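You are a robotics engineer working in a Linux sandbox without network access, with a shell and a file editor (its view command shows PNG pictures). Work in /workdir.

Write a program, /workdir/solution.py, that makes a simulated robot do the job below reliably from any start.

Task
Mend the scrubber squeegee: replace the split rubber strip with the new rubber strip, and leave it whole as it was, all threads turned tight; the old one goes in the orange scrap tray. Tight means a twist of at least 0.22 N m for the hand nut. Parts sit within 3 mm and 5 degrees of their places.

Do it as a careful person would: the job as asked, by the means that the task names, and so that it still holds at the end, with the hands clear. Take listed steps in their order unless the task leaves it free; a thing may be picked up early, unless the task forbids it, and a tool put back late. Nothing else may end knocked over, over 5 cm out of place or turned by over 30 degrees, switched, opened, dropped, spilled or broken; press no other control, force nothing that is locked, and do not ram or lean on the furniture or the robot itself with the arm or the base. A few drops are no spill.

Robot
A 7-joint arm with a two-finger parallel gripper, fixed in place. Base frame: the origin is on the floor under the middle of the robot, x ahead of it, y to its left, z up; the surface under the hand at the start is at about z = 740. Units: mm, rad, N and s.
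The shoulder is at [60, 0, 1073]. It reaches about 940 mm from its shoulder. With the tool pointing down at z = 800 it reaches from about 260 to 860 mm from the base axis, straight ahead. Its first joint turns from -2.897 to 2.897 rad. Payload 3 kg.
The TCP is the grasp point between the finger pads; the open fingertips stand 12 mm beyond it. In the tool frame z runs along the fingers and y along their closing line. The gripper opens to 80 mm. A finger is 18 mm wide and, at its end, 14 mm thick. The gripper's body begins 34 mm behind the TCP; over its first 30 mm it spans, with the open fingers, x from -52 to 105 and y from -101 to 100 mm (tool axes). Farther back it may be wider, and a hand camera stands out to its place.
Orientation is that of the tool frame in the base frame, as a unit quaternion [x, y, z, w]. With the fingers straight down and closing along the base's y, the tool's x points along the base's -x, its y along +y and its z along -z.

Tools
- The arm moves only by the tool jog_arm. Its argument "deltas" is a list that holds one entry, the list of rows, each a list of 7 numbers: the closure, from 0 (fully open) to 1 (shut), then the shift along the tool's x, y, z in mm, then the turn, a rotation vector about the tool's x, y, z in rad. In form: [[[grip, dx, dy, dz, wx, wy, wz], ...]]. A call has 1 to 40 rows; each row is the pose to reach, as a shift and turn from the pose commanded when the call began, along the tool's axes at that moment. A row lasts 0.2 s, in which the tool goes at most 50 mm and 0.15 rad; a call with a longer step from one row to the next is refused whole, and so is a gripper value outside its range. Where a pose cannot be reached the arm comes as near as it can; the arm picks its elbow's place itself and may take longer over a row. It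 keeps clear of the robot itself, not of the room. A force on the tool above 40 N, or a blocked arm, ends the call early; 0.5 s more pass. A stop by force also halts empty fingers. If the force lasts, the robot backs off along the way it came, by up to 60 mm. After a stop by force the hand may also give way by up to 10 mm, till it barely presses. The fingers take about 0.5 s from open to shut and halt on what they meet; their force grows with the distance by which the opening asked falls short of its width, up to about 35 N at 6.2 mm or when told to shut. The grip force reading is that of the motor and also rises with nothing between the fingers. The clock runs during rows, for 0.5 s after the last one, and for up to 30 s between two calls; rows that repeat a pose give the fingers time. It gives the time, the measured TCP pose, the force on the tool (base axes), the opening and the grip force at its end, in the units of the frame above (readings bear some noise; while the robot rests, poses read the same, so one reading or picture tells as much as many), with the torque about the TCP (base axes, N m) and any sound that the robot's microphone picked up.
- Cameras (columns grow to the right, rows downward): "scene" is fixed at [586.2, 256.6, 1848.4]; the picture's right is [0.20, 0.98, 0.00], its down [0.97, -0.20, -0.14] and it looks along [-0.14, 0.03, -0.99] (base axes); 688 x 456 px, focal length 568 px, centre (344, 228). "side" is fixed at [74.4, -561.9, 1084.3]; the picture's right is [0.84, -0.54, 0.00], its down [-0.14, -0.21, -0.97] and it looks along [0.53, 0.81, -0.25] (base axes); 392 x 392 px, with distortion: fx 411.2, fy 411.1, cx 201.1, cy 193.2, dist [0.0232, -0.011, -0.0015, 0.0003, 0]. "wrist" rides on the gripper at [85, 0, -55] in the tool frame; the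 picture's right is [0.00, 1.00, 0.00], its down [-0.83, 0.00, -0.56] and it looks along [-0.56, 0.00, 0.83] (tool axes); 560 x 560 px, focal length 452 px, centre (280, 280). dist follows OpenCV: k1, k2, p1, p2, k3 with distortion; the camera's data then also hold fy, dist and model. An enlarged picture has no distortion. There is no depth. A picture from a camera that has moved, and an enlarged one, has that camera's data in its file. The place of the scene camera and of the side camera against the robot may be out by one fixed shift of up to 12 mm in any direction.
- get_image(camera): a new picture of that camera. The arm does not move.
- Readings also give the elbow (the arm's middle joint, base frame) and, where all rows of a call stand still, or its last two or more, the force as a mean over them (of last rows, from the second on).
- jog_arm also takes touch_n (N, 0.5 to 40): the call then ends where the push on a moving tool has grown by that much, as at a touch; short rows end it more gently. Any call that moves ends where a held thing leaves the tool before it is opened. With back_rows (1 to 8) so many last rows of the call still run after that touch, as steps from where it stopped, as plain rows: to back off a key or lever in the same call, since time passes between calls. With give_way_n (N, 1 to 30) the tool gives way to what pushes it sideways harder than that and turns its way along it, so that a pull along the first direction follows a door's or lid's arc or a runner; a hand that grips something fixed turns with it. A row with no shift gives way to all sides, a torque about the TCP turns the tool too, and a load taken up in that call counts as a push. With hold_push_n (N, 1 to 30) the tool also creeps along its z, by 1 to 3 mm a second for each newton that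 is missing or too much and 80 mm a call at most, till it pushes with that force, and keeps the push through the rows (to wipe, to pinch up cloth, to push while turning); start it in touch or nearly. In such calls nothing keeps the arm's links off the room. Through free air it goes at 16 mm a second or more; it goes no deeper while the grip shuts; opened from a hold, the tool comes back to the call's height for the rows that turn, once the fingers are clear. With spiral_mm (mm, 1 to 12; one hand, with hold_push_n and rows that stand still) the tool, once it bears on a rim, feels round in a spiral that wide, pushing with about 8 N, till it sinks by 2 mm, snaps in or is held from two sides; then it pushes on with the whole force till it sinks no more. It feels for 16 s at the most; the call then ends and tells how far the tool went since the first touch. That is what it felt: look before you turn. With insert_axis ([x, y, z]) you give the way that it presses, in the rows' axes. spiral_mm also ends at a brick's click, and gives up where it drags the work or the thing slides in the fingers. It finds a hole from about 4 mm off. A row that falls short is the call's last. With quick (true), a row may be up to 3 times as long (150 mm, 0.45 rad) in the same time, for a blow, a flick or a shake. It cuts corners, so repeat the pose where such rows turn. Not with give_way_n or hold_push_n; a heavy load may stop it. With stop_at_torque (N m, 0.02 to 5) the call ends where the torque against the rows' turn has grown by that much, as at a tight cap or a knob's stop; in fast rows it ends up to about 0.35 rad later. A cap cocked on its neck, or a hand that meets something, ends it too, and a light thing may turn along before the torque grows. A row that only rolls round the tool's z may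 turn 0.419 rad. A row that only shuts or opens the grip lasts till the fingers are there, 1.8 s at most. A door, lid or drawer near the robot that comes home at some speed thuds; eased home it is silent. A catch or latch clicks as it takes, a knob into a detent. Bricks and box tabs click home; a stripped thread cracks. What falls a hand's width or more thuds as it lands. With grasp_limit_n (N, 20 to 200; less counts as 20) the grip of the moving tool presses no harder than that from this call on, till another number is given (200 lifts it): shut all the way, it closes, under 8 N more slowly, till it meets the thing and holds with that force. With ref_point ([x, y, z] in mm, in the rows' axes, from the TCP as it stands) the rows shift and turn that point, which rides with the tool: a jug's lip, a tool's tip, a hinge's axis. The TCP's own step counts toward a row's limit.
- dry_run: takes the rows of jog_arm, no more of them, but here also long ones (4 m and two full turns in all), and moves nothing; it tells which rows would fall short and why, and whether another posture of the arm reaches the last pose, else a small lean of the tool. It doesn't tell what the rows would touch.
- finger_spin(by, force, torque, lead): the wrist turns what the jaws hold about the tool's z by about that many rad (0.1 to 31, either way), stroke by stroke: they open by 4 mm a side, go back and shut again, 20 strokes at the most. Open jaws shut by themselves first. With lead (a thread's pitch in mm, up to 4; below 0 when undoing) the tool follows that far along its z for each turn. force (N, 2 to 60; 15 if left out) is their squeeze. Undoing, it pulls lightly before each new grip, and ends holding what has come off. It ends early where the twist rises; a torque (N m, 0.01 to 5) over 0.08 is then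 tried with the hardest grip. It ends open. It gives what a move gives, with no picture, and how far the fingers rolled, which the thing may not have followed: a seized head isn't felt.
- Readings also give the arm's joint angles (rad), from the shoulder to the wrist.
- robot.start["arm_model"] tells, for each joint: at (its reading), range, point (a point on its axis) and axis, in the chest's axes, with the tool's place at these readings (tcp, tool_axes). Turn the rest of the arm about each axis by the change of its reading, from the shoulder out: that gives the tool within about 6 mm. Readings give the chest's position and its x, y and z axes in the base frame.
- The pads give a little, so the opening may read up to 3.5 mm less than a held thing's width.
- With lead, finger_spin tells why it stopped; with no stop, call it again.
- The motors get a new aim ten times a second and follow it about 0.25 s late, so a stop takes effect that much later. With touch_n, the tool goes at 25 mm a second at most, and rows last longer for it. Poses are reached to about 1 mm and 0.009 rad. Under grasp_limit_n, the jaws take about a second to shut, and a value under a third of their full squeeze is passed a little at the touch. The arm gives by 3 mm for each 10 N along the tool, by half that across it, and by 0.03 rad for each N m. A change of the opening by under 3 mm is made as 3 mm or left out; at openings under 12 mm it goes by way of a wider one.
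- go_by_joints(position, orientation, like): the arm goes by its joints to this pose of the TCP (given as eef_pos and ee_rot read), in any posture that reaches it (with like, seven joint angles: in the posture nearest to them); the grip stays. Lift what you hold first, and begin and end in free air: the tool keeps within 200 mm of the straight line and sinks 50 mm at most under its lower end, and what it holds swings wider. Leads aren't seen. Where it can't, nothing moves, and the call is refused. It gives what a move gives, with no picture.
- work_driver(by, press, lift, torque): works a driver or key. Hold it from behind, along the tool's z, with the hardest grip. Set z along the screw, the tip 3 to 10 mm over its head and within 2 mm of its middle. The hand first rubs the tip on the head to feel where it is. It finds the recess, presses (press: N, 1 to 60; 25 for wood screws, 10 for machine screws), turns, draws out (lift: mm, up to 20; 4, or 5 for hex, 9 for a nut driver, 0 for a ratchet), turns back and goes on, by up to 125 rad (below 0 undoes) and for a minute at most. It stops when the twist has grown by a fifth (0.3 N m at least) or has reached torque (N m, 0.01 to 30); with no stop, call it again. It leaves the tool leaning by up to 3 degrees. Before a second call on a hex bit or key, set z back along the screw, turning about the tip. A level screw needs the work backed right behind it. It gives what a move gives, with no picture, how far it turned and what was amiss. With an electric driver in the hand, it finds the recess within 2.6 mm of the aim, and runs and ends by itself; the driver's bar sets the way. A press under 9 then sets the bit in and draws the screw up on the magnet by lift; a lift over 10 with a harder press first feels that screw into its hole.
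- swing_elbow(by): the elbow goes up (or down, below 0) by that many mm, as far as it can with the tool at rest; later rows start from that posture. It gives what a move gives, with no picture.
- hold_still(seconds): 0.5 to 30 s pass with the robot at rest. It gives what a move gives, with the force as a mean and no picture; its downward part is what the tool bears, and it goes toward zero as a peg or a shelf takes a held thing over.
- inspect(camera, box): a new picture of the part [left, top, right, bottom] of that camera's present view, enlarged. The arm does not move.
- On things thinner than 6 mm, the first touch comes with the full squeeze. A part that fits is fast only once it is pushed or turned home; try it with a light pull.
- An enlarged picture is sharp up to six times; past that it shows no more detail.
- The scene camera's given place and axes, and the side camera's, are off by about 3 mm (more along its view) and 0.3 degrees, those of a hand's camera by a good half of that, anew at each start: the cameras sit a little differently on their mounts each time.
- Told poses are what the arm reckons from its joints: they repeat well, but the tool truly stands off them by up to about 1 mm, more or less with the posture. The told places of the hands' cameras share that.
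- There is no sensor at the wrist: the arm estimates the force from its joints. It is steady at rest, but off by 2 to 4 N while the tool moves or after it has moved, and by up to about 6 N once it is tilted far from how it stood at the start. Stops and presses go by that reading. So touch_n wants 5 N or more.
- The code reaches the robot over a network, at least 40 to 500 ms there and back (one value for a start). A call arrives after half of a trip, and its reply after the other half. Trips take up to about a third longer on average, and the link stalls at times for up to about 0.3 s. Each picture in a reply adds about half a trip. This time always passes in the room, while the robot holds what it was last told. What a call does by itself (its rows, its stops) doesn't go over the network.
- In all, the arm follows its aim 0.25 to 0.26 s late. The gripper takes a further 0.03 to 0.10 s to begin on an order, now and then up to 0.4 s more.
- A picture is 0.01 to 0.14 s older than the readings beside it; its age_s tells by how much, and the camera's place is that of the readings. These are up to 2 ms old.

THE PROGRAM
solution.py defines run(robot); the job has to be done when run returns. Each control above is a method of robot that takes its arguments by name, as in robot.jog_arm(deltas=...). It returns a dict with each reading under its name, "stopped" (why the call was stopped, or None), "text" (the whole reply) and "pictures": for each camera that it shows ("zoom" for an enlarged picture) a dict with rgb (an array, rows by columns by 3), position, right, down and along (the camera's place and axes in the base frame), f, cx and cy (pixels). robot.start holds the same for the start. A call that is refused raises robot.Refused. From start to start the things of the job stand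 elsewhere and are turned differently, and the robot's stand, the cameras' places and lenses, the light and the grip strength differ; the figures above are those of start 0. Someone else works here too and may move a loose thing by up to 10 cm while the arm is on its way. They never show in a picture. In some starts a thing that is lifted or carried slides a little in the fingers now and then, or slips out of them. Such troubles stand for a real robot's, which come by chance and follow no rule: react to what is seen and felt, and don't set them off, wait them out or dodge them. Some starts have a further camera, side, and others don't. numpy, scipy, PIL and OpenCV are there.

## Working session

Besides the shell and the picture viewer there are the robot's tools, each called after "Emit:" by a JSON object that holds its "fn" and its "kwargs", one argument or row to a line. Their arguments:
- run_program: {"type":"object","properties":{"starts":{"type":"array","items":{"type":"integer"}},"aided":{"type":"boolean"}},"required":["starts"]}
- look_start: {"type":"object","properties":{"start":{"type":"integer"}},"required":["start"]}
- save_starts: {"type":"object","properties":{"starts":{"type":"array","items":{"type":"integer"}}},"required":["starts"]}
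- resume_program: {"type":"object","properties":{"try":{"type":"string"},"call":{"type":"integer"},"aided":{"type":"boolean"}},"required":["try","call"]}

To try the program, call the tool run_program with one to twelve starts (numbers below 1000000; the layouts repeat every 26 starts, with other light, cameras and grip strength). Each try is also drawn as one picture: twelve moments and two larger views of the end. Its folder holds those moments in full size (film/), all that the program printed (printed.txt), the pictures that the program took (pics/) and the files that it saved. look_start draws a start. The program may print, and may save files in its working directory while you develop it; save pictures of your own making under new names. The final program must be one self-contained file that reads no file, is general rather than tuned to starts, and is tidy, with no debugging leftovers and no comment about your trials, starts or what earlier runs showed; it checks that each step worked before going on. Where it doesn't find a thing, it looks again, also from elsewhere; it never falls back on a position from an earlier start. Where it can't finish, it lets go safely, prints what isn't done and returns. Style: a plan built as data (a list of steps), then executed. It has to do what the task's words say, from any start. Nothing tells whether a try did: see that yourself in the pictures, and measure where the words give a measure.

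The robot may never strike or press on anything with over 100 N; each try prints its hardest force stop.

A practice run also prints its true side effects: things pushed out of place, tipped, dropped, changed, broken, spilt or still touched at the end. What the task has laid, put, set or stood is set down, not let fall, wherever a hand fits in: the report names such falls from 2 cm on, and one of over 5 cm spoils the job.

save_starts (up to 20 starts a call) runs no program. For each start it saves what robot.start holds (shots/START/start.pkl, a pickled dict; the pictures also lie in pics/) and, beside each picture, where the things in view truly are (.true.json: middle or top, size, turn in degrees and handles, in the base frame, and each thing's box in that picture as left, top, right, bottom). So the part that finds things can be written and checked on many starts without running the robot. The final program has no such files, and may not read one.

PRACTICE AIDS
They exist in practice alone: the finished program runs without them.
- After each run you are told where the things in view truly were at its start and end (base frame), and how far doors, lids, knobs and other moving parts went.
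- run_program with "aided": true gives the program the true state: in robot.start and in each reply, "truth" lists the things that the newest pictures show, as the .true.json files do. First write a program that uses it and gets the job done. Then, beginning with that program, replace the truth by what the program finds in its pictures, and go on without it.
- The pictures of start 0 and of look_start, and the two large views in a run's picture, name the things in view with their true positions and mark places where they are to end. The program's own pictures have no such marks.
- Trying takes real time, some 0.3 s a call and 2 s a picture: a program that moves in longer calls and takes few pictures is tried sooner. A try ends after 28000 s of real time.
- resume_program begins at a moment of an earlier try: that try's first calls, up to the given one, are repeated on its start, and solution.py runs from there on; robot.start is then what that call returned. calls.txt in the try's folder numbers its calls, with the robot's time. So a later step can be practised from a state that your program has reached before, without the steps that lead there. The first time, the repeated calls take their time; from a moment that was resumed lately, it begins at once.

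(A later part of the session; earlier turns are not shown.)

View /workdir/view/m.png

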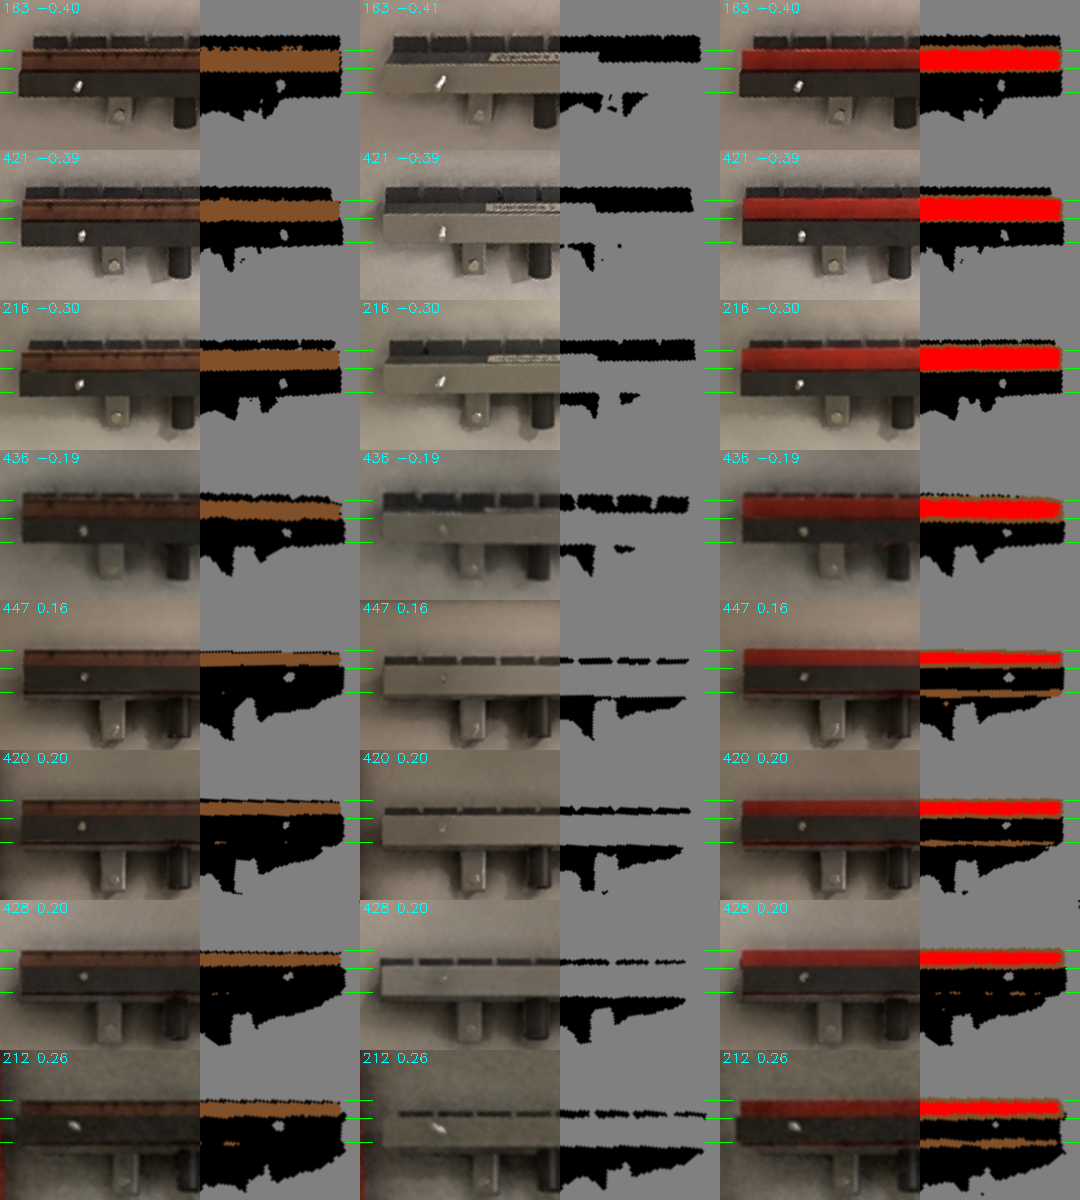

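```bash
cd /workdir; ls; wc -l src/*.py; cat build.sh; cat src/a_head.py
```

```text
__pycache__
build.sh
dev
pics
runs
shots
solution.py
src
start0
view
  119 src/a_head.py
  132 src/b_see.py
  186 src/c_fit.py
  207 src/d_map.py
  181 src/e_arm.py
  906 src/f_job.py
 1731 total
#!/bin/bash
cd /workdir/src
if [ "$1" = final ]; then cat a_head.py b_see.py c_fit.py d_map.py e_arm.py f_job.py | grep -v '# DEV$' > ../solution.py
else cat a_head.py b_see.py c_fit.py d_map.py e_arm.py f_job.py ../dev/tail.py > ../solution.py; fi
python -m py_compile ../solution.py && wc -l ../solution.py
"""Replace the split rubber strip of a scrubber squeegee with the new one.

Units are mm, rad and N, in the robot's base frame. Each long thing has axes of its own: u along it
(its yaw) and v across it, towards the squeegee's back. Its place is the middle of the line through
its two holes, on its top face.
"""
from collections import namedtuple
from contextlib import suppress
from itertools import product

import cv2
import numpy as np
from scipy.ndimage import gaussian_filter1d
from scipy.optimize import least_squares
from scipy.spatial.transform import Rotation

Pose = namedtuple("Pose", "at yaw")
Patch = namedtuple("Patch", "colours sign z u0 u1 v0 v1")
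Flat = namedtuple("Flat", "name colours front back thick seat worn", defaults=[0.0])
Nut = namedtuple("Nut", "name colours u thick")
Hold = namedtuple("Hold", "thing offset axes")
Step = namedtuple("Step", "name action args")

Z = np.array([0.0, 0.0, 1.0])
FLAT = np.array([1.0, 1.0, 0.0])
SHOULDER = np.array([60.0, 0.0, 1073.0])
TABLE_Z, REST_Z, TRAY_FLOOR_Z, TRAY_RIM_Z, BEAM_Z, STUD_Z = 740.0, 754.0, 744.0, 770.0, 776.0, 802.0
HALF_LENGTH, STUD_U, HOLE_RADIUS = 160.0, 100.0, 3.9
NUT_SEAT_Z, NUT_FREE_Z, THREAD_PITCH = 808.0, 814.0, 1.0
LEAD, FINGERTIP = 40.0, 12.0

GREY, RED, YELLOW, ORANGE, BROWN, DARK = range(6)
PALETTE = {(0.0, 0.0): GREY, (1.05, 0.22): RED, (0.41, 0.18): BROWN,
           (0.21, 0.95): YELLOW, (0.23, 1.5): YELLOW, (0.56, 0.54): ORANGE, (0.64, 0.95): ORANGE, (0.76, 1.5): ORANGE}

OLD = Flat("split strip", (BROWN,), -30.0, 15.0, 5.0, BEAM_Z, worn=4.9)
NEW = Flat("new strip", (RED,), -30.0, 15.0, 5.0, BEAM_Z)
BAR = Flat("clamp bar", (DARK,), -12.0, 12.0, 10.0, BEAM_Z + 5.0)
NUTS = (Nut("first hand nut", (YELLOW,), STUD_U, 17.0), Nut("second hand nut", (YELLOW,), -STUD_U, 17.0))
TRAY = Flat("scrap tray", (ORANGE,), -55.0, 55.0, 30.0, TABLE_Z)


class Trouble(Exception):
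    """A step did not go as it should."""


class Unseen(Trouble):
    """A picture does not show what it should."""


class Missing(Unseen):
    """A thing is not there at all."""


class Flipped(Trouble):
    """A nut stands upside down."""


# ---------------------------------------------------------------- geometry

def wrap(angle):
    return (angle + np.pi) % (2 * np.pi) - np.pi


def axes(yaw):
    c, s = np.cos(yaw), np.sin(yaw)
    return np.stack([c, s, 0 * c], -1), np.stack([-s, c, 0 * c], -1)


def bearing(vector):
    return np.arctan2(vector[..., 1], vector[..., 0])


def level(point, z):
    return point * FLAT + z * Z


def gap(a, b):
    return np.linalg.norm((a - b) * FLAT, axis=-1)


def spot(pose, along, across=0.0, z=None):
    u, v = axes(pose.yaw)
    point = pose.at + along * u + across * v
    return point if z is None else level(point, z)


def frame(yaw, pitch=0.0):
    return Rotation.from_euler("ZY", [yaw, pitch]).as_matrix()


def rotation(vector):
    return Rotation.from_rotvec(vector).as_matrix()


def rotation_vector(turn):
    return Rotation.from_matrix(turn).as_rotvec()


def middle(flat):
    return (flat.front + flat.back) / 2


def extent(thing):
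    """Half the length of a thing, and its front and back across it."""
    if thing in NUTS:
        return 15.0, -15.0, 15.0
    return 180.0 if thing is TRAY else HALF_LENGTH, thing.front, thing.back


def breadth(thing):
    _, front, back = extent(thing)
    return back - front


def corners(pose, box, margin=0.0):
    u, front, back = np.add(box, [margin, -margin, margin])
    return np.array([spot(pose, *corner) for corner in ((-u, front), (u, front), (u, back), (-u, back))])
```

```bash
cd /workdir; cat src/b_see.py; cat dev/scenes.py
```

```text
# ---------------------------------------------------------------- pictures

CAMERA_AT = np.array([85.0, 0.0, -55.0])
CAMERA_AXES = np.array([[0.0, -125.0, -85.0], [1.0, 0.0, 0.0], [0.0, -85.0, 125.0]]) / [1, *[np.hypot(85, 125)] * 2]
FINGER_ROW = 0.72


class View:
    """A picture and its camera, corrected by a shift and a turn in the camera's own axes."""

    def __init__(self, picture, correction=np.zeros(6), on_hand=False):
        told = Rotation.from_matrix(np.column_stack([picture[k] for k in ("right", "down", "along")])).as_matrix()
        self.picture, self.on_hand = picture, on_hand
        self.rgb = picture["rgb"].astype(np.float32)
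        self.at = np.array(picture["position"]) + told @ correction[:3]
        self.axes = told @ rotation(correction[3:])
        self.f, self.centre = picture["f"], np.array([picture["cx"], picture["cy"]]) - 0.5
        self.tool_axes = told @ CAMERA_AXES.T
        self.tool_at = np.array(picture["position"]) - self.tool_axes @ CAMERA_AT

    def project(self, points):
        q = (points - self.at) @ self.axes
        return self.centre + self.f * q[..., :2] / q[..., 2:]

    def rays(self, pixels):
        return np.insert((pixels - self.centre) / self.f, 2, 1.0, axis=-1) @ self.axes.T

    def on_plane(self, pixels, z):
        rays = self.rays(pixels)
        return self.at + rays * (z - self.at[2]) / rays[..., 2:]

    def from_above(self, layer, pose, half, cell):
        """A layer of the picture laid on the level plane through a pose; columns run along u, rows along v."""
        u, v = axes(pose.yaw)
        basis = np.column_stack([cell * u, cell * v, pose.at - half * cell * (u + v) - self.at])
        lens = np.array([[self.f, 0, self.centre[0]], [0, self.f, self.centre[1]], [0, 0, 1]])
        return cv2.warpPerspective(layer, lens @ self.axes.T @ basis, (2 * half + 1,) * 2,
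                                   flags=cv2.INTER_LINEAR | cv2.WARP_INVERSE_MAP)

    def colours(self):
        """The class of each pixel: the palette's nearest in log(red / green) and log(green / blue), the table being grey."""
        r, g, b = np.moveaxis(np.log(cv2.GaussianBlur(self.rgb, (0, 0), 0.8) + 4), -1, 0)
        chroma, light = np.stack([r - g, g - b], -1), (r + g + b) / 3
        off_centre = np.linalg.norm(np.moveaxis(np.indices(light.shape)[::-1], 0, -1) - self.centre, axis=-1) / self.f
        grey = (chroma[..., 0] < 0.32) & (chroma[..., 1] < 0.36) & (self.on_hand | (off_centre < 0.25))
        chroma -= np.median(chroma[grey], axis=0)
        nearest = np.linalg.norm(chroma[..., None, :] - np.array(list(PALETTE), np.float32), axis=-1).argmin(-1)
        classes = np.array(list(PALETTE.values()))[nearest]
        classes[(classes == GREY) & (light < np.percentile(light[grey], 70) - 0.65)] = DARK
        return classes

    def open_pixels(self):
        """1 where the fingers cannot be in the way."""
        mask = np.ones(self.rgb.shape[:2], np.float32)
        if self.on_hand:
            mask[int(FINGER_ROW * len(mask)):] = 0
        return mask

    def shadow(self, outlines):
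        """1 where the picture shows what lies inside any of these outlines."""
        mask = np.zeros(self.rgb.shape[:2], np.float32)
        for points in outlines:
            ahead = points + np.maximum(5 - (points - self.at) @ self.axes[:, 2:], 0) * self.axes[:, 2]
            cv2.fillConvexPoly(mask, cv2.convexHull(np.rint(self.project(ahead)).astype(np.int32)), 1)
        return mask


def outline(colours, z, u, v0, v1, rim=10.0, blur=0.0):
    """Patches for a rectangle of some colours with other colours all round it, beyond a blur along its sides."""
    return [Patch(colours, 1, z, -u, u, v0, v1),
            Patch(colours, -1, z, -u, u, v0 - blur - rim, v0 - blur), Patch(colours, -1, z, -u, u, v1 + blur, v1 + blur + rim),
            Patch(colours, -1, z, -u - 2 * rim, -u, v0, v1), Patch(colours, -1, z, u, u + 2 * rim, v0, v1)]


def model_of(thing, top):
    """A loose thing with its top at some height. The bar's flanks and shadows round it are as dark as its top."""
    u, front, back = extent(thing)
    if thing is BAR:
        return outline(thing.colours, top, u, front, back, rim=6.0, blur=5.0)
    return outline(thing.colours, top - 6 if thing in NUTS else top, u, front, back, min((back - front) / 2, 20))


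def squeegee_model(layers):
    """The squeegee with these flat parts on its studs, from the bottom up."""
    hose = [Patch((DARK,), 1, 758, -12, 12, 22, 56)]
    if not layers:
        lip, before, _, *ends = outline((DARK,), 748, 158, -32, -18)
        return hose + [lip, before, *ends, Patch((DARK,), -1, BEAM_Z, -155, 155, -12, 2)]
    strip, top = layers[0], layers[0].seat + layers[0].thick
    if len(layers) == 1:
        return hose + model_of(strip, top)
    return (hose + outline(strip.colours, top, HALF_LENGTH, strip.front, BAR.front)
            + [Patch((DARK, YELLOW), 1, top + BAR.thick, -HALF_LENGTH, HALF_LENGTH, BAR.front, BAR.back)])


def locate(view, model, near, reach, swing, hidden=None, avoid=()):
    """Where a model of coloured patches fits a view best, and how well (1 at best).

    The search goes up to reach from the place of near and up to swing from its yaw.
    """
    classes, seen = view.colours(), view.open_pixels() * (1 if hidden is None else 1 - hidden)
    votes = {p.colours: np.where(np.isin(classes, p.colours), seen, -seen) for p in model}
    size = max(max(np.abs(p[3:])) for p in model)

    def sums(layers, pose, n, cell):
        pad = int(size / cell) + 2
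        tables = {key: cv2.integral(view.from_above(layers[key[0]], Pose(level(pose.at, key[1]), pose.yaw), n + pad, cell))
                  for key in {(p.colours, p.z) for p in model}}
        for p in model:
            u0, u1, v0, v1 = (slice(k, k + 2 * n + 1) for k in np.floor(np.array(p[3:]) / cell + pad + 1).astype(int))
            table = tables[p.colours, p.z]
            yield p.sign, cell ** 2 * (table[v1, u1] - table[v0, u1] - table[v1, u0] + table[v0, u0])

    def search(near, reach, swing, cell, step):
        n, turns, found = int(reach / cell), int(swing / step), []
        grid = cell * np.arange(-n, n + 1)
        for yaw in near.yaw + step * np.arange(-turns, turns + 1):
            score = sum(sign * total for sign, total in sums(votes, Pose(near.at, yaw), n, cell))
            u, v = axes(yaw)
            for point in avoid:
                score[np.hypot(grid - (point - near.at) @ u, grid[:, None] - (point - near.at) @ v) < 25] = -np.inf
            row, column = np.unravel_index(score.argmax(), score.shape)
            found.append((score.max(), Pose(near.at + grid[column] * u + grid[row] * v, yaw)))
        return max(found, key=lambda entry: entry[0])

    _, pose = search(near, reach, swing, 4.0, 0.05)
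    score, pose = search(pose, 10, min(swing, 0.05), 1.0, 0.006)
    visible = sum(total.item() for _, total in sums(dict.fromkeys(votes, seen), pose, 0, 1.0))
    area = sum((p.u1 - p.u0) * (p.v1 - p.v0) for p in model)
    return pose, score / max(visible, min(0.9 * area, 5000 if view.on_hand else np.inf))

# dataset of scene pictures per stage, with the squeegee's pose (from the hand camera's stud measurements)
exec(open('/workdir/dev/lib.py').read())
import re
np.set_printoptions(precision=2,suppress=True,linewidth=200)
STAGES={'take off the first hand nut':([OLD,BAR],NUTS),'take off the second hand nut':([OLD,BAR],NUTS[1:]),'take off the clamp bar':([OLD,BAR],()),'put the split strip in the scrap tray':([OLD],()),
 'lay the new strip on the studs':([],()),'lay the clamp bar on the studs':([NEW],()),'screw the first hand nut on tight':([NEW,BAR],()),'screw the second hand nut on tight':([NEW,BAR],NUTS[:1]),'stand clear':([NEW,BAR],NUTS)}
def nums(s): return np.array(re.findall(r'-?\d+\.\d*',s),float)
def dataset():
    out=[]
    for d in sorted(glob.glob('/workdir/runs/*_start*')):
        name=d.split('/')[-1]
        if name[:3] not in ('056','064','074','075','078','080','082') or name=='078_start423': continue
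        L=open(d+'/log.txt').read().split('\n')
        if not any('stand clear' in l for l in L): continue
        fs=sorted((g for g in glob.glob(d+'/pics/*.png') if not os.path.basename(g).startswith('000')),key=lambda g:int(os.path.basename(g).split('_')[0]))
        studs=[(i,nums(l.split('studs')[1])[:6].reshape(2,3)) for i,l in enumerate(L) if '  studs ' in l]
        shift=nums([l for l in L if '  mount ' in l][-1])[-6:].reshape(2,3).mean(0)*FLAT
        for i,l in enumerate(L):
            if 'STEP' in l and l.split('STEP ')[1] in STAGES:
                k=int(re.search(r'p(\d+)',l).group(1)); t=min(studs,key=lambda s:abs(s[0]-i))[1]
                if 'scene' in fs[k]: out.append((name,l.split('STEP ')[1],fs[k],shift,Pose(level(t.mean(0),TABLE_Z),bearing(t[1]-t[0]))))
    return out
def view_of(e):
    V=View(load(e[2])); V.at=V.at+e[3]; return V
def slant(V,pose): return ((V.at-pose.at)@axes(pose.yaw)[1])/(V.at[2]-785)
def shot_entry(n):
    th=json.load(open(f'/workdir/shots/{n}/pics/000_scene.true.json'))['things']; b=[t for t in th if t['name']=='clamp bar']
    if not b: return None
    return (f'shot{n}','take off the first hand nut',f'/workdir/shots/{n}/pics/000_scene.png',np.zeros(3),Pose(level(np.array(b[0].get('centre',b[0].get('middle'))),TABLE_Z),np.radians(b[0]['yaw'])))
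```

```bash
cd /workdir; cat src/c_fit.py
```

```text
# ---------------------------------------------------------------- close measurements

def sample(image, pixels):
    grid = pixels.reshape(-1, pixels.shape[-2], 2).astype(np.float32)
    values = cv2.remap(image, grid[..., 0], grid[..., 1], cv2.INTER_LINEAR)
    return values.reshape(pixels.shape[:-1] + image.shape[2:])


def arc(centre, radius, count=40, towards=0.0, span=2 * np.pi):
    """Points and tangents of a level arc."""
    outward, tangents = axes(towards + span * ((np.arange(count) + 0.5) / count - 0.5))
    return centre + radius * outward, tangents


def match(view, curves, reach, ways=np.eye(3)[:2], calm=None):
    """The shift, along two ways, that lays curves on the edges of a view and calm points off them; None if none does."""
    points, tangents = (np.vstack(part) for part in zip(*curves))
    along = view.project(points + 0.01 * tangents) - view.project(points)
    along /= np.linalg.norm(along, axis=1, keepdims=True)
    scale = view.f / np.linalg.norm(points.mean(0) - view.at)

    def search(start, step, n, calm=None):
        soft = cv2.GaussianBlur(np.sqrt(view.rgb), (0, 0), max(0.8, 0.7 * step * scale))
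        slopes = [cv2.Scharr(soft, -1, *order, scale=1 / 32) for order in ((1, 0), (0, 1))]
        shifts = start + step * np.mgrid[-n:n + 1, -n:n + 1].reshape(2, -1).T @ ways
        gx, gy = (sample(slope, view.project(points + shifts[:, None])) for slope in slopes)
        across = np.linalg.norm(gx * along[:, 1:] - gy * along[:, :1], axis=-1)
        lengthwise = np.linalg.norm(gx * along[:, :1] + gy * along[:, 1:], axis=-1)
        edges, unrest = np.sqrt(np.maximum(across - lengthwise, 0)).mean(1), 0.0
        if calm is not None:
            unrest = sample(np.linalg.norm(np.dstack(slopes), axis=-1) ** 0.5, view.project(calm + shifts[:, None])).mean(1)
        best = np.argmax(edges - 1.2 * unrest)
        return shifts[best], edges[best], np.median(edges)

    shift, strength, usual = search(np.zeros(3), 0.3, int(reach / 0.3), calm)
    match.last = (strength, strength / max(usual, 1e-6))  # DEV
    return search(shift, 0.04, 10)[0] if strength > max(0.3, usual * (3.5 if calm is None else 2.0)) else None


def see_nut(view, guess, reach=6.0, ways=np.eye(3)[:2]):
    """The middle of a nut's top, from the rings of its insert."""
    shift = match(view, [arc(guess, 4.75), arc(guess, 3.3)], reach, ways)
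    if shift is None:
        raise Unseen("the nut is not where it should be")
    return guess + shift


def shows_boss(view, top):
    """Whether the rim of the round boss on a nut's underside shows round the middle of its top."""
    soft = cv2.GaussianBlur(np.log(view.rgb + 4), (0, 0), 0.8)
    rings = sample(soft, view.project(np.array([arc(top, radius, 60)[0] for radius in (9.5, 10.5, 11.5, 12.5)])))
    plain, _, rim = np.median(np.linalg.norm(np.diff(rings, axis=0), axis=-1), axis=1)
    shows_boss.last = (plain, rim)  # DEV
    return rim > 0.1 + 2 * plain


def blob_near(view, mask, near, reach, least, most):
    """Hull and place of the blob of a mask that is nearest to a point, among those of some area in square mm."""
    blobs = cv2.morphologyEx(mask.astype(np.uint8), cv2.MORPH_OPEN, disc(7))
    contours, _ = cv2.findContours(blobs, cv2.RETR_EXTERNAL, cv2.CHAIN_APPROX_SIMPLE)
    cell, best = (np.linalg.norm(near - view.at) / view.f) ** 2, (None, None)
    for contour in contours:
        if least < cv2.contourArea(contour) * cell < most:
            hull = cv2.fillConvexPoly(np.zeros(mask.shape, np.uint8), cv2.convexHull(contour), 1)
            place = view.on_plane(np.argwhere(hull).mean(0)[::-1], near[2])
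            if gap(place, near) < reach:
                reach, best = gap(place, near), (hull, place)
    return best


def see_knob(view, near):
    """Points on the rays to the middle of a nut that may lie anyhow and to the mouth of its hole, and its outline's spread."""
    knob, centre = blob_near(view, (view.colours() == YELLOW) * view.open_pixels(), near, 70, 400, 3500)
    if knob is None:
        raise Unseen("the nut is not where it fell")
    red = view.rgb[..., 0]
    hole, mouth = blob_near(view, knob & (red < 0.6 * np.median(red[knob > 0])), centre, 12, 8, 90)
    return centre, centre if hole is None else mouth, np.cov(view.on_plane(np.argwhere(knob)[:, ::-1], near[2])[:, :2].T)


def see_stud(view, guess, foot_z, reach=12.0):
    """The middle of a stud's top, from its outline between its tip and its foot, which has no edges just outside."""
    away, length = bearing(guess - view.at), guess[2] - foot_z
    depths = np.arange(1.5, length, 0.8)[:, None]

    def contour(radius, face):
        flanks = [(guess + side * axes(away)[1] - depths * Z, np.tile(Z, (len(depths), 1))) for side in (-radius, radius)]
        return flanks + [face, arc(guess - Z, radius, 30, away, np.pi), arc(guess - length * Z, radius, 20, away + np.pi, np.pi)]

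    calm = np.vstack([points for points, _ in contour(4.1, arc(guess, 1.0, 30))])
    shift = match(view, contour(3.0, arc(guess, 2.0, 20)), reach, calm=calm)
    if shift is None:
        raise Unseen("the stud is not where it should be")
    return guess + shift


def cross_rays(sightings):
    """The point nearest to the rays of some (view, point) pairs."""
    rays = [(view.at, (point - view.at) / np.linalg.norm(point - view.at)) for view, point in sightings]
    normals = [np.eye(3) - np.outer(ray, ray) for _, ray in rays]
    return np.linalg.solve(sum(normals), sum(n @ start for n, (start, _) in zip(normals, rays)))


def long_edges(view, flat, origin, turn, slack):
    """Side and pixel of the first clear edge on each way outward from a flat part's middle line."""
    stations = np.arange(-150.0, 151.0, 2.0)
    stations = stations[np.abs(np.abs(stations) - STUD_U) > 8, None, None, None] + np.linspace(-1, 1, 9)[:, None, None]
    soft, free = cv2.GaussianBlur(np.sqrt(view.rgb), (0, 0), 0.8), view.open_pixels()

    def profiles(across):
        pixels = view.project(origin + stations * turn[:, 0] + np.outer(across, turn[:, 1]))
        pixels = pixels[(sample(free, pixels) > 0.99).all((1, 2))]
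        if not len(pixels):
            raise Unseen(f"the {flat.name} is out of sight")
        return pixels.mean(1), np.linalg.norm(gaussian_filter1d(sample(soft, pixels).mean(1), 1.5, axis=1, order=1), axis=-1)

    found, grain = [], np.median(profiles(np.arange(-4.0, 4.0, 0.1))[1])
    for side, edge in ((-1, flat.front + flat.worn), (1, flat.back)):
        for line, slope in zip(*profiles(edge + side * np.arange(-slack, slack, 0.1))):
            inner, least = slope[1:-1], max(0.01, 4 * grain, 0.35 * slope.max())
            peaks = np.flatnonzero((inner >= slope[:-2]) & (inner > slope[2:]) & (inner > least))
            if len(peaks):
                found.append((side, *line[peaks[0] + 1]))
    return np.array(found).reshape(-1, 3)


def see_edges(view, flat, origin, turn, slack=5.0):
    """Place and axes of a flat part from its two long edges, which leave open where it is lengthwise."""
    yaw, pitch = bearing(turn[:, 0]), -np.arcsin(turn[2, 0])
    for room in (slack, 3.0, 2.0):
        edges = long_edges(view, flat, origin, frame(yaw, pitch), room)
        sides, rays = edges[:, 0], view.rays(edges[:, 1:])
        wanted = np.where(sides < 0, flat.front + flat.worn, flat.back)

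        def moved(x):
            return origin + x[0] * axes(yaw)[1] + x[1] * Z, yaw + x[2] / 100, pitch + x[3] / 100

        def misfit(x):
            at, *angles = moved(x)
            eye, sight = (view.at - at) @ frame(*angles), rays @ frame(*angles)
            depth = np.where((eye[1] - wanted) * sides > 0, -flat.thick, 0)
            return np.r_[eye[1] + sight[:, 1] * (depth - eye[2]) / sight[:, 2] - wanted, 0.01 * x]

        x = least_squares(misfit, np.zeros(4), loss="soft_l1", f_scale=0.2).x
        x = least_squares(misfit, x, loss="cauchy", f_scale=0.1).x
        close = np.abs(misfit(x)[:-4]) < 0.35
        origin, yaw, pitch = moved(x)
    see_edges.last = [(close[sides == side].sum(), (sides == side).sum()) for side in (-1, 1)]  # DEV
    if min(close[sides == side].sum() for side in (-1, 1)) < 10:
        raise Unseen(f"the edges of the {flat.name} are not where they should be")
    return origin, frame(yaw, pitch)


def see_hole(view, flat, origin, turn):
    """Place and axes of a flat part, set right lengthwise by the hole at its leading end."""
    hole = origin + STUD_U * turn[:, 0]
    lower_rim = arc(hole - flat.thick * Z, HOLE_RADIUS, 12, bearing(hole - view.at), 2.0)
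    shift = match(view, [arc(hole, HOLE_RADIUS), lower_rim], 12.0, turn.T[:2])
    if shift is None or abs(shift @ turn[:, 1]) > 1.2:
        raise Unseen(f"the hole of the {flat.name} is not where it should be")
    return origin + (shift @ turn[:, 0]) * turn[:, 0], turn


def see_flipped(view, flat, origin, turn):
    """Place and axes of a strip that lies upside down: it shows no wear, and its holes lie on the other side."""
    origin, turn = see_edges(view, flat._replace(worn=0.0), origin, turn, 7.0)
    across = 2 * middle(flat) * turn[:, 1]
    origin, _ = see_hole(view, flat, origin + across, turn)
    return (origin, turn @ frame(np.pi)) if flat is NEW else (origin - across, turn)


def fit_mount(sightings, nuts):
    """The hand camera's correction and the nuts' places, from (picture, pixel, nut) sightings."""
    units = np.array([2.0, 2.0, 2.0, 0.003, 0.003, 0.003])

    def misfit(x):
        tops = x[6:].reshape(-1, 3)
        misses = [(View(picture, x[:6] * units).on_plane(pixel, tops[k, 2]) - tops[k])[:2] for picture, pixel, k in sightings]
        return np.r_[np.ravel(misses) / 0.15, x[:6], tops[:, 2] - NUT_SEAT_Z]

    fit = least_squares(misfit, np.r_[np.zeros(6), np.ravel(nuts)])
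    if np.abs(fit.fun[:2 * len(sightings)]).max() * 0.15 > 0.7:
        raise Unseen("the looks at the nuts do not agree")
    return fit.x[:6] * units, fit.x[6:].reshape(-1, 3)
```

```bash
cd /workdir; cat src/d_map.py src/e_arm.py
```

```text
# ---------------------------------------------------------------- room on the table

WRIST_REACH, NEAREST_REACH, TOOL_LENGTH, ROLL_MIDDLE, BASE_RADIUS = 708.0, 305.0, 207.0, 1.25 * np.pi, 110.0
SQUEEGEE_BOX = (HALF_LENGTH, -30.0, 58.0)
SQUEEGEE_PARTS = ((HALF_LENGTH, -30.0, 15.0), (78.0, 15.0, 58.0))
REST_PARTS = ((0.0, (125.0, -17.0, 2.0)), (-125.0, (10.0, -43.0, 28.0)), (125.0, (10.0, -43.0, 28.0)))
HAND = np.array([[0, -60, 52], [0, -30, 52], [0, 0, 52], [0, 30, 52], [0, 60, 52], [40, 0, 45], [70, 0, 42]], float)
LEANING_HAND = np.array([[100, 0, 35], [50, 0, 35], *([u, v, 45] for u in (10, -45) for v in (-62, 0, 62)),
                         [-100, 0, 60], [-160, 0, 60]], float)
DRAGS = np.array([(0, 0), *((0, v) for v in (-55, -35, -20, 20, 35, 55)), *((u, 0) for u in (-100, -60, 60, 100))], float)


def disc(size):
    return cv2.getStructuringElement(cv2.MORPH_ELLIPSE, (size, size))


def discs_at(discs, at, yaw):
    """Middles of discs given as (u, v, radius), for many places and yaws at once."""
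    u, v = axes(yaw)
    return at[..., None, :] + discs[:, :1] * u[..., None, :] + discs[:, 1:2] * v[..., None, :]


def body_discs(thing, lead=0.0):
    """Discs that cover a thing, from a point this far ahead of its middle."""
    if thing in NUTS:
        return np.array([[0.0, 0.0, 20.0]])
    return np.array([[u - lead, 0, breadth(thing) / 2 + 3] for u in np.linspace(10 - HALF_LENGTH, HALF_LENGTH - 10, 13)])


def finger_discs(opening, radius):
    return np.array([[0, side * (opening / 2 + 7), radius] for side in (-1, 1)])


def load_discs(thing, lead):
    """Discs that cover a thing, gripped this far ahead of its middle, and the open fingers beside it."""
    return np.vstack([body_discs(thing, lead), finger_discs(breadth(thing) + 20, 13)])


def wrist_distance(at, pointing=-Z):
    """How far the wrist is from the shoulder with the tool at a place and pointing some way."""
    flange = at - TOOL_LENGTH * pointing - SHOULDER
    along = (flange * pointing).sum(-1)
    return np.hypot(along, np.sqrt((flange ** 2).sum(-1) - along ** 2) - 88)


def in_reach(at, pointing=-Z):
    return wrist_distance(at, pointing) <= WRIST_REACH and gap(at - TOOL_LENGTH * pointing, SHOULDER) >= NEAREST_REACH


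def within_reach(pivot, at, turn):
    """A pose of the tool, drawn in where it is too far off, and leant outward about a point where it is too near."""
    outward, tangent = axes(bearing(at - SHOULDER))
    while wrist_distance(at) > WRIST_REACH:
        at = at - 5 * outward
    for lean in (rotation(angle * tangent) for angle in np.arange(0, 0.55, 0.03)):
        if in_reach(pivot + lean @ (at - pivot), lean @ turn[:, 2]):
            break
    return pivot + lean @ (at - pivot), lean @ turn


def roll_middle(at):
    """The tool's heading at which its last joint is in the middle of its range."""
    return bearing(at - SHOULDER) + ROLL_MIDDLE


def unwrap(heading, at):
    return roll_middle(at) + wrap(heading - roll_middle(at))


def shortfall(have, want):
    return np.maximum(want - have, 0) ** 2


def reach_cost(at):
    """Grows towards both ends of the hand's reach."""
    inside = gap(at, SHOULDER) - NEAREST_REACH
    return 0.5 * shortfall(WRIST_REACH - wrist_distance(at), 45) + 5 * shortfall(inside, 25) + 0.03 * shortfall(inside, 90)


class Table:
    """Clear top, edges and tall things of the table, from a scene view. Beyond its ends there may be walls."""
    CELL, HALF = 4.0, 220

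    def __init__(self, view, squeegee, tray, parts):
        self.pose = Pose(level(squeegee.at, TABLE_Z), squeegee.yaw)
        logs = np.log(cv2.GaussianBlur(view.rgb, (0, 0), 1.3) + 4)
        slope = np.hypot(*(cv2.Scharr(logs, -1, *order, scale=1 / 32) for order in ((1, 0), (0, 1)))).max(-1)
        plain = view.from_above((slope < 0.026).astype(np.float32), self.pose, self.HALF, self.CELL) > 0.9
        chroma = cv2.blur(np.diff(view.from_above(logs, self.pose, self.HALF, self.CELL)), (3, 3))
        beside = self.cover([(squeegee, SQUEEGEE_BOX)], 45) & plain
        plain &= np.linalg.norm(chroma - np.median(chroma[beside], axis=0), axis=-1) < 0.08
        plain = cv2.morphologyEx(plain.astype(np.uint8), cv2.MORPH_OPEN, disc(7))
        _, regions = cv2.connectedComponents(plain | self.cover(parts, 25), connectivity=4)
        clear = np.isin(regions, np.flatnonzero(np.bincount(regions[beside])[1:] > 20) + 1) & (plain > 0)
        low_things = [(tray, extent(TRAY)), *parts]
        low = self.cover([(squeegee, SQUEEGEE_BOX), *low_things], 35)
        top = np.zeros(clear.shape, np.uint8)
        cv2.fillConvexPoly(top, cv2.convexHull(cv2.findNonZero((clear | self.cover(low_things, 0)).astype(np.uint8))), 1)
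        tall = cv2.morphologyEx((~clear & ~low).astype(np.uint8), cv2.MORPH_OPEN, disc(9))
        tall[:self.HALF] = 0
        tall[np.maximum.accumulate((top | self.cover(low_things, 70))[::-1])[::-1] == 0] = 1
        cv2.circle(tall, self.cells(SHOULDER).tolist(), int(BASE_RADIUS / self.CELL), 1, -1)
        self.clear, self.top, self.headroom = (self.distances(mask) for mask in (clear, top, tall == 0))
        self.berth = self.distances(~self.cover([(squeegee, SQUEEGEE_BOX)], 0))

    def cells(self, points):
        local = np.stack([(points - self.pose.at) @ axis for axis in axes(self.pose.yaw)], -1)
        return np.clip(np.rint(local / self.CELL) + self.HALF, 0, 2 * self.HALF).astype(np.int32)

    def cover(self, boxes, margin):
        mask = np.zeros((2 * self.HALF + 1,) * 2, np.uint8)
        for pose, box in boxes:
            cv2.fillConvexPoly(mask, self.cells(corners(pose, box, margin)), 1)
        return mask > 0

    def distances(self, mask):
        """The distance to a mask's border: above 0 inside it, below 0 outside."""
        inside, outside = (cv2.distanceTransform(m.astype(np.uint8), cv2.DIST_L2, 5) for m in (mask > 0, mask == 0))
        return self.CELL * (inside - outside)

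    def obstacles(self, boxes, squeegee, tray):
        """Distances from some low things, and from the squeegee and the tray's walls, where the fingers flare."""
        walls = self.cover([(tray, extent(TRAY))], 6) & ~self.cover([(tray, extent(TRAY))], -10)
        return self.distances(~(self.cover(boxes, -2) | self.cover([(squeegee, box) for box in SQUEEGEE_PARTS], 6) | walls))

    def clearances(self, field, discs, at, yaw):
        cells = self.cells(discs_at(discs, at, yaw))
        return field[cells[..., 1], cells[..., 0]] - discs[:, 2]

    def room(self, field, discs, at, yaw):
        return self.clearances(field, discs, at, yaw).min(-1)

    def drag_cost(self, field, flat, pose, shift):
        """Grows where a shift pushes a flat part into things or towards the table's edge."""
        way = spot(pose, 0, middle(flat)) + np.outer(np.linspace(0, 1, 5), shift)
        discs, yaws = body_discs(flat), np.full(len(way), pose.yaw)
        rooms = self.clearances(field, discs, way, yaws)
        return (0.3 * np.linalg.norm(shift) + shortfall(rooms, np.minimum(rooms[0], -5) - 4).sum()
                + shortfall(self.room(self.top, discs, way, yaws)[-1], 0))

    def hand_cost(self, at, yaw, posts=()):
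        """Grows where the hand, pointing down, nears tall things, posts or the ends of the arm's reach."""
        cost = shortfall(self.room(self.headroom, HAND, at, yaw), 15)
        middles = discs_at(HAND, at, yaw)
        for post in posts:
            cost = cost + 12 * shortfall((gap(middles, post) - HAND[:, 2]).min(-1), 12)
        cost = cost + 3 * shortfall(WRIST_REACH - wrist_distance(at), 5) + shortfall(gap(at, SHOULDER), NEAREST_REACH)
        return cost + 3000 * shortfall(np.pi - np.abs(wrap(yaw - roll_middle(at))), 1.0)

    def best_spot(self, source, cost_of):
        """The place and heading for the hand over the clear top that cost least, with the way there from a source."""
        grid = 12.0 * np.mgrid[-45:46, -30:26].reshape(2, -1).T
        places = level(self.pose.at + grid @ np.array(axes(self.pose.yaw)), TABLE_Z + 15)
        places = places[self.room(self.clear, np.zeros((1, 3)), places, np.zeros(len(places))) > 20]
        best = (np.inf, None)
        for turn in np.radians(np.arange(-180, 180, 10)):
            cost = cost_of(places, np.full(len(places), source.yaw + turn)) + gap(places, source.at) + 60 * abs(turn)
            if len(cost) and cost.min() < best[0]:
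                best = (cost.min(), Pose(places[cost.argmin()], source.yaw + turn))
        Table.last = best[0]  # DEV
        if best[0] > 6000:
            raise Trouble("there is no free spot on the table")
        return best[1]

    def free_spot(self, thing, lead, source, posts, taken=()):
        """The best pose of the hand for setting a thing down: clear of the squeegee and of the table's edge, handy to pick up."""
        discs, (berth, verge, regrip) = load_discs(thing, lead), (55, 75, 0.0) if thing in NUTS else (100, 50, LEAD - lead)

        def cost_of(places, yaws):
            room = self.room(self.clear, discs, places, yaws)
            for point in taken:
                room = np.minimum(room, (gap(discs_at(discs, places, yaws), point) - discs[:, 2] - 25).min(-1))
            headroom = np.minimum(self.room(self.headroom, discs, places, yaws),
                                  self.room(self.headroom, discs, (places + source.at) / 2, (yaws + source.yaw) / 2))
            grips = places, places + regrip * axes(yaws)[0]
            hand = np.maximum(*(self.hand_cost(at, yaws, posts) + reach_cost(at) for at in grips))
            return (np.where(room < 0, np.inf, 4 * shortfall(room, 12)) + shortfall(headroom, 20) + hand
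                    + 0.2 * shortfall(self.room(self.top, discs, places, yaws), verge)
                    + 0.06 * shortfall(self.room(self.berth, discs[:-2], places, yaws), berth))

        return self.best_spot(source, cost_of)

    def tipping_spot(self, field, source):
        """The best pose of the hand for tipping a nut over, with room for it to lean both ways."""
        def cost_of(places, yaws):
            rooms = [self.room(distances, LEANING_HAND, places, yaws) for distances in (field, self.headroom)]
            return (2 * shortfall(rooms[0], 12) + shortfall(rooms[1], 25) + self.hand_cost(places, yaws)
                    + 2 * shortfall(self.room(self.clear, body_discs(NUTS[0]), places, yaws), 30)
                    + shortfall(140 - np.abs(gap(places, SHOULDER) - 490), 0))

        return self.best_spot(source, cost_of)

    def half_way(self, discs, start, end):
        """A pose between two of the hand that keeps a carried thing over the table and off tall things."""
        first, last = unwrap(start.yaw, start.at), unwrap(end.yaw, end.at)
        grid = np.mgrid[-6:7, -6:7, 0:5].reshape(3, -1).T
        vias = (start.at + end.at) / 2 + 25.0 * grid * FLAT
        yaws = first + (last - first) * grid[:, 2] / 4
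        cost = gap(vias, start.at) + gap(vias, end.at) + 0.1 * gap(vias, (start.at + end.at) / 2) + 10 * np.abs(grid[:, 2] - 2)
        for at, yaw in ((start.at, first), (end.at, last)):
            for share in np.linspace(0.125, 1, 8):
                places, headings = at + share * (vias - at), yaw + share * (yaws - yaw)
                cost += 0.1 * self.hand_cost(places, headings)
                cost += 0.1 * shortfall(self.room(self.headroom, discs, places, headings), 35)
                cost += 0.01 * shortfall(self.room(self.top, discs, places, headings), 10)
        return Pose(vias[cost.argmin()], yaws[cost.argmin()])


# ---------------------------------------------------------------- the arm

FINE_SHIFT, FINE_TURN, SETTLING_ROWS = 1.0, 0.009, 3
HOME_RADIUS, HOME_Z = 350.0, 1050.0
HOME_JOINTS, RAISED_JOINTS = (-0.5, 0.0, 2.65, 0.0, 1.0), (0.3, 0.0, 0.0, 0.0)
NUT_OPENING, LOWEST_ON_STUD = 47.0, NUT_SEAT_Z - 1.0


def upright(heading):
    """The tool's axes with the fingers pointing down and its x along a heading."""
    return frame(heading) * [1, -1, -1]


def heading_of(turn):
    return np.arctan2(turn[1, 0] + turn[0, 1], turn[0, 0] - turn[1, 1])


class Arm:
    """Moves of the tool to poses in the base frame. The aim is the pose last commanded."""

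    def __init__(self, robot):
        self.robot, self.reading, self.closure = robot, robot.start, 0.0
        self.aim_at, self.aim_axes = self.at, self.axes
        self.loaded, self.met = False, 0.0

    @property
    def at(self):
        return np.array(self.reading["eef_pos"], float)

    @property
    def axes(self):
        return Rotation.from_quat(self.reading["ee_rot"]).as_matrix()

    @property
    def joints(self):
        return np.array(self.reading["joint angles"])

    @property
    def width(self):
        return self.reading["grip_width"]

    @property
    def twist(self):
        return self.reading["ft_torque"][2]

    def jog(self, rows, **options):
        """Run rows; True where they ended early by feel, as the options ask for."""
        rows = np.array(rows, float)
        self.reading, self.closure = self.robot.jog_arm(deltas=[rows.tolist()], **options), rows[-1, 0]
        stopped, short = self.reading["stopped"], any(key.startswith("out of reach") for key in self.reading)
        aim_at, aim_axes = self.aim_at + self.aim_axes @ rows[-1, 1:4], self.aim_axes @ rotation(rows[-1, 4:])
        shift, turn = self.at - aim_at, rotation_vector(self.axes @ aim_axes.T)
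        trust = 1.0 if stopped or short else 0.25
        self.aim_at = aim_at + shift * np.where(np.abs(shift) > 1.1 * FINE_SHIFT, 1.0, trust)
        self.aim_axes = rotation(turn * np.where(np.abs(turn) > FINE_TURN, 1.0, trust)) @ aim_axes
        if self.loaded and self.width < 15:
            self.loaded = False
            raise Trouble("the part slipped out of the fingers")
        if short:
            raise Trouble("a pose is out of reach")
        if stopped and not options:
            raise Trouble(stopped)
        return bool(stopped)

    def raise_elbow(self):
        """Bring the elbow back over the line from the shoulder to the tool, if it has swung aside."""
        aside = (np.array(self.reading["elbow"]) - SHOULDER) @ axes(bearing(self.at - SHOULDER))[1]
        if abs(aside) > 90:
            self.reading = self.robot.swing_elbow(by=200)
            log("    elbow raised", aside, np.array(self.reading["joint angles"]), self.at - self.aim_at, self.reading["text"][:150].replace("\n", " "))  # DEV

    def go(self, at, turn=None, pace=None, **options):
        """Go straight to a pose, turning the way round that the wrist allows, and settle; True where a touch ended it."""
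        turn = self.aim_axes if turn is None else turn
        pace = pace or (25.0 if self.loaded else 45.0)
        ends = []
        for place, tool in ((self.aim_at, self.aim_axes), (at, turn)):
            heading = unwrap(heading_of(tool), place)
            ends.append(np.r_[place, heading, rotation_vector(upright(heading).T @ tool)])
        way = ends[1] - ends[0]
        count = int(max(np.linalg.norm(way[:3]) / pace, np.linalg.norm(way[3:]) / 0.11)) + 1
        shares = np.r_[np.arange(1, count + 1) / count, np.ones(0 if options else SETTLING_ROWS)]
        for part in np.array_split(ends[0] + np.outer(shares, way), (len(shares) + 39) // 40):
            self.raise_elbow()
            rows = [[self.closure, *(pose[:3] - self.aim_at) @ self.aim_axes,
                     *rotation_vector(self.aim_axes.T @ upright(pose[3]) @ rotation(pose[4:]))] for pose in part]
            if self.jog(rows, **options):
                return True
        return False

    def go_by_joints(self, at, turn, posture):
        self.reading = self.robot.go_by_joints(position=at.tolist(), like=[float(angle) for angle in posture],
                                               orientation=Rotation.from_matrix(turn).as_quat().tolist())
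        self.aim_at, self.aim_axes = self.at, self.axes
        if self.reading["stopped"]:
            raise Trouble(self.reading["stopped"])

    def sweep(self, azimuth, heading):
        """Go by the joints, elbow up, to a pose high over the table's edge in some direction from the shoulder."""
        at = level(SHOULDER + HOME_RADIUS * axes(azimuth)[0], HOME_Z)
        goal = at, upright(heading), [azimuth, *HOME_JOINTS, azimuth + np.pi - unwrap(heading, at)]
        try:
            self.go_by_joints(*goal)
        except self.robot.Refused:
            if not self.is_hooked():
                raise
            self.unhook()
            self.go_by_joints(*goal)

    def pose_for(self, posture):
        """The tool's place and axes at some joint angles."""
        model = {key: np.array(value) for key, value in self.robot.start["arm_model"].items()}
        at, turn = model["tcp"], model["tool_axes"].T
        for change, point, axis in list(zip(posture - model["at"], model["point"], model["axis"]))[::-1]:
            at, turn = point + rotation(change * axis) @ (at - point), rotation(change * axis) @ turn
        return at + self.reading["chest position"], turn

    def is_hooked(self):
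        """Whether the arm stands far round to one side, where the robot's own mast bars its way to the front."""
        azimuth = bearing(self.at - SHOULDER)
        shift = frame(-azimuth / 2) @ (self.at - SHOULDER) + SHOULDER - self.at
        row = [self.closure, *shift @ self.axes, *-azimuth / 2 * Z @ self.axes]
        return abs(azimuth) > 1.7 and "robot's body" in self.robot.dry_run(deltas=[[row]])["text"]

    def unhook(self):
        """Bring the arm out from behind the mast: back from it, straight up, round to the front and down."""
        side = np.sign(self.joints[0] + self.joints[2])
        away = side * axes(bearing(self.at - self.reading["elbow"]))[1]
        self.go_by_joints(self.at + 130 * away, frame(0.4 * side) @ self.axes, self.joints)
        postures = [self.joints, self.joints + side * np.eye(7)[0], [2.2 * side, 0.0, 1.2 * side, *RAISED_JOINTS],
                    [0.8 * side, 0.0, 0.0, *RAISED_JOINTS], [0.8 * side, *HOME_JOINTS, 0.0]]
        for first, last in zip(postures, postures[1:]):
            for posture in np.linspace(first, last, 5)[1:]:
                self.go_by_joints(*self.pose_for(posture), posture)

    def feel(self, rise, touch=7.0):
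        """Go slowly up, or down below 0, till a touch; tell how far short of the whole way it stopped."""
        goal = self.aim_at + rise * Z
        return abs(self.at[2] - goal[2]) if self.go(goal, pace=2.0, touch_n=touch) else 0.0

    def press(self, depth):
        """Go slowly down, pushing on past a light catch; tell how far short of the whole way it stopped."""
        short = self.feel(-depth, touch=6)
        return self.feel(-short, touch=11) if short else 0.0

    def feel_round(self):
        """Feel for a hole in a small spiral, and push in."""
        self.jog([[self.closure, 0, 0, 0, 0, 0, 0]] * 3, hold_push_n=9, spiral_mm=4)

    def drag(self, shift):
        """Press lightly on what the fingertips touch, and take it along."""
        shares = np.r_[0, 0, np.linspace(0, 1, int(np.linalg.norm(shift) / 3) + 2)]
        self.jog([[self.closure, *share * shift @ self.aim_axes, 0, 0, 0] for share in shares], hold_push_n=5)

    def open(self, width):
        self.loaded = False
        self.jog([[1 - min(width, 80) / 80, 0, 0, 0, 0, 0, 0]])

    def shut(self, least, most):
        """Shut the fingers and note the width that they meet; open them again unless it is in a range."""
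        opening = 80 * (1 - self.closure)
        self.jog([[1, 0, 0, 0, 0, 0, 0]])
        self.met = self.width
        if not least < self.met < most:
            self.open(opening)
            raise Trouble(f"the fingers shut to {self.met} mm, which is not the part's width")

    def screw(self, angle):
        """Turn a nut in the grip, following its thread; above 0 tightens."""
        count = int(abs(angle) / 0.4) + 1
        shares = [*np.arange(1, count + 1) / count, 1.0]
        sink = min(THREAD_PITCH * angle / (2 * np.pi), self.aim_at[2] - LOWEST_ON_STUD)
        shut = [[1, 0, 0, 0, 0, 0, 0]] if self.closure < 1 else []
        self.jog(shut + [[1, 0, 0, share * sink, 0, 0, share * angle] for share in shares])

    def swing(self, angle):
        """Let go of a nut and turn round it."""
        count = int(abs(angle) / 0.4) + 1
        self.jog([[1 - NUT_OPENING / 80, 0, 0, 0, 0, 0, share * angle] for share in [*np.arange(count + 1) / count, 1.0]])
```

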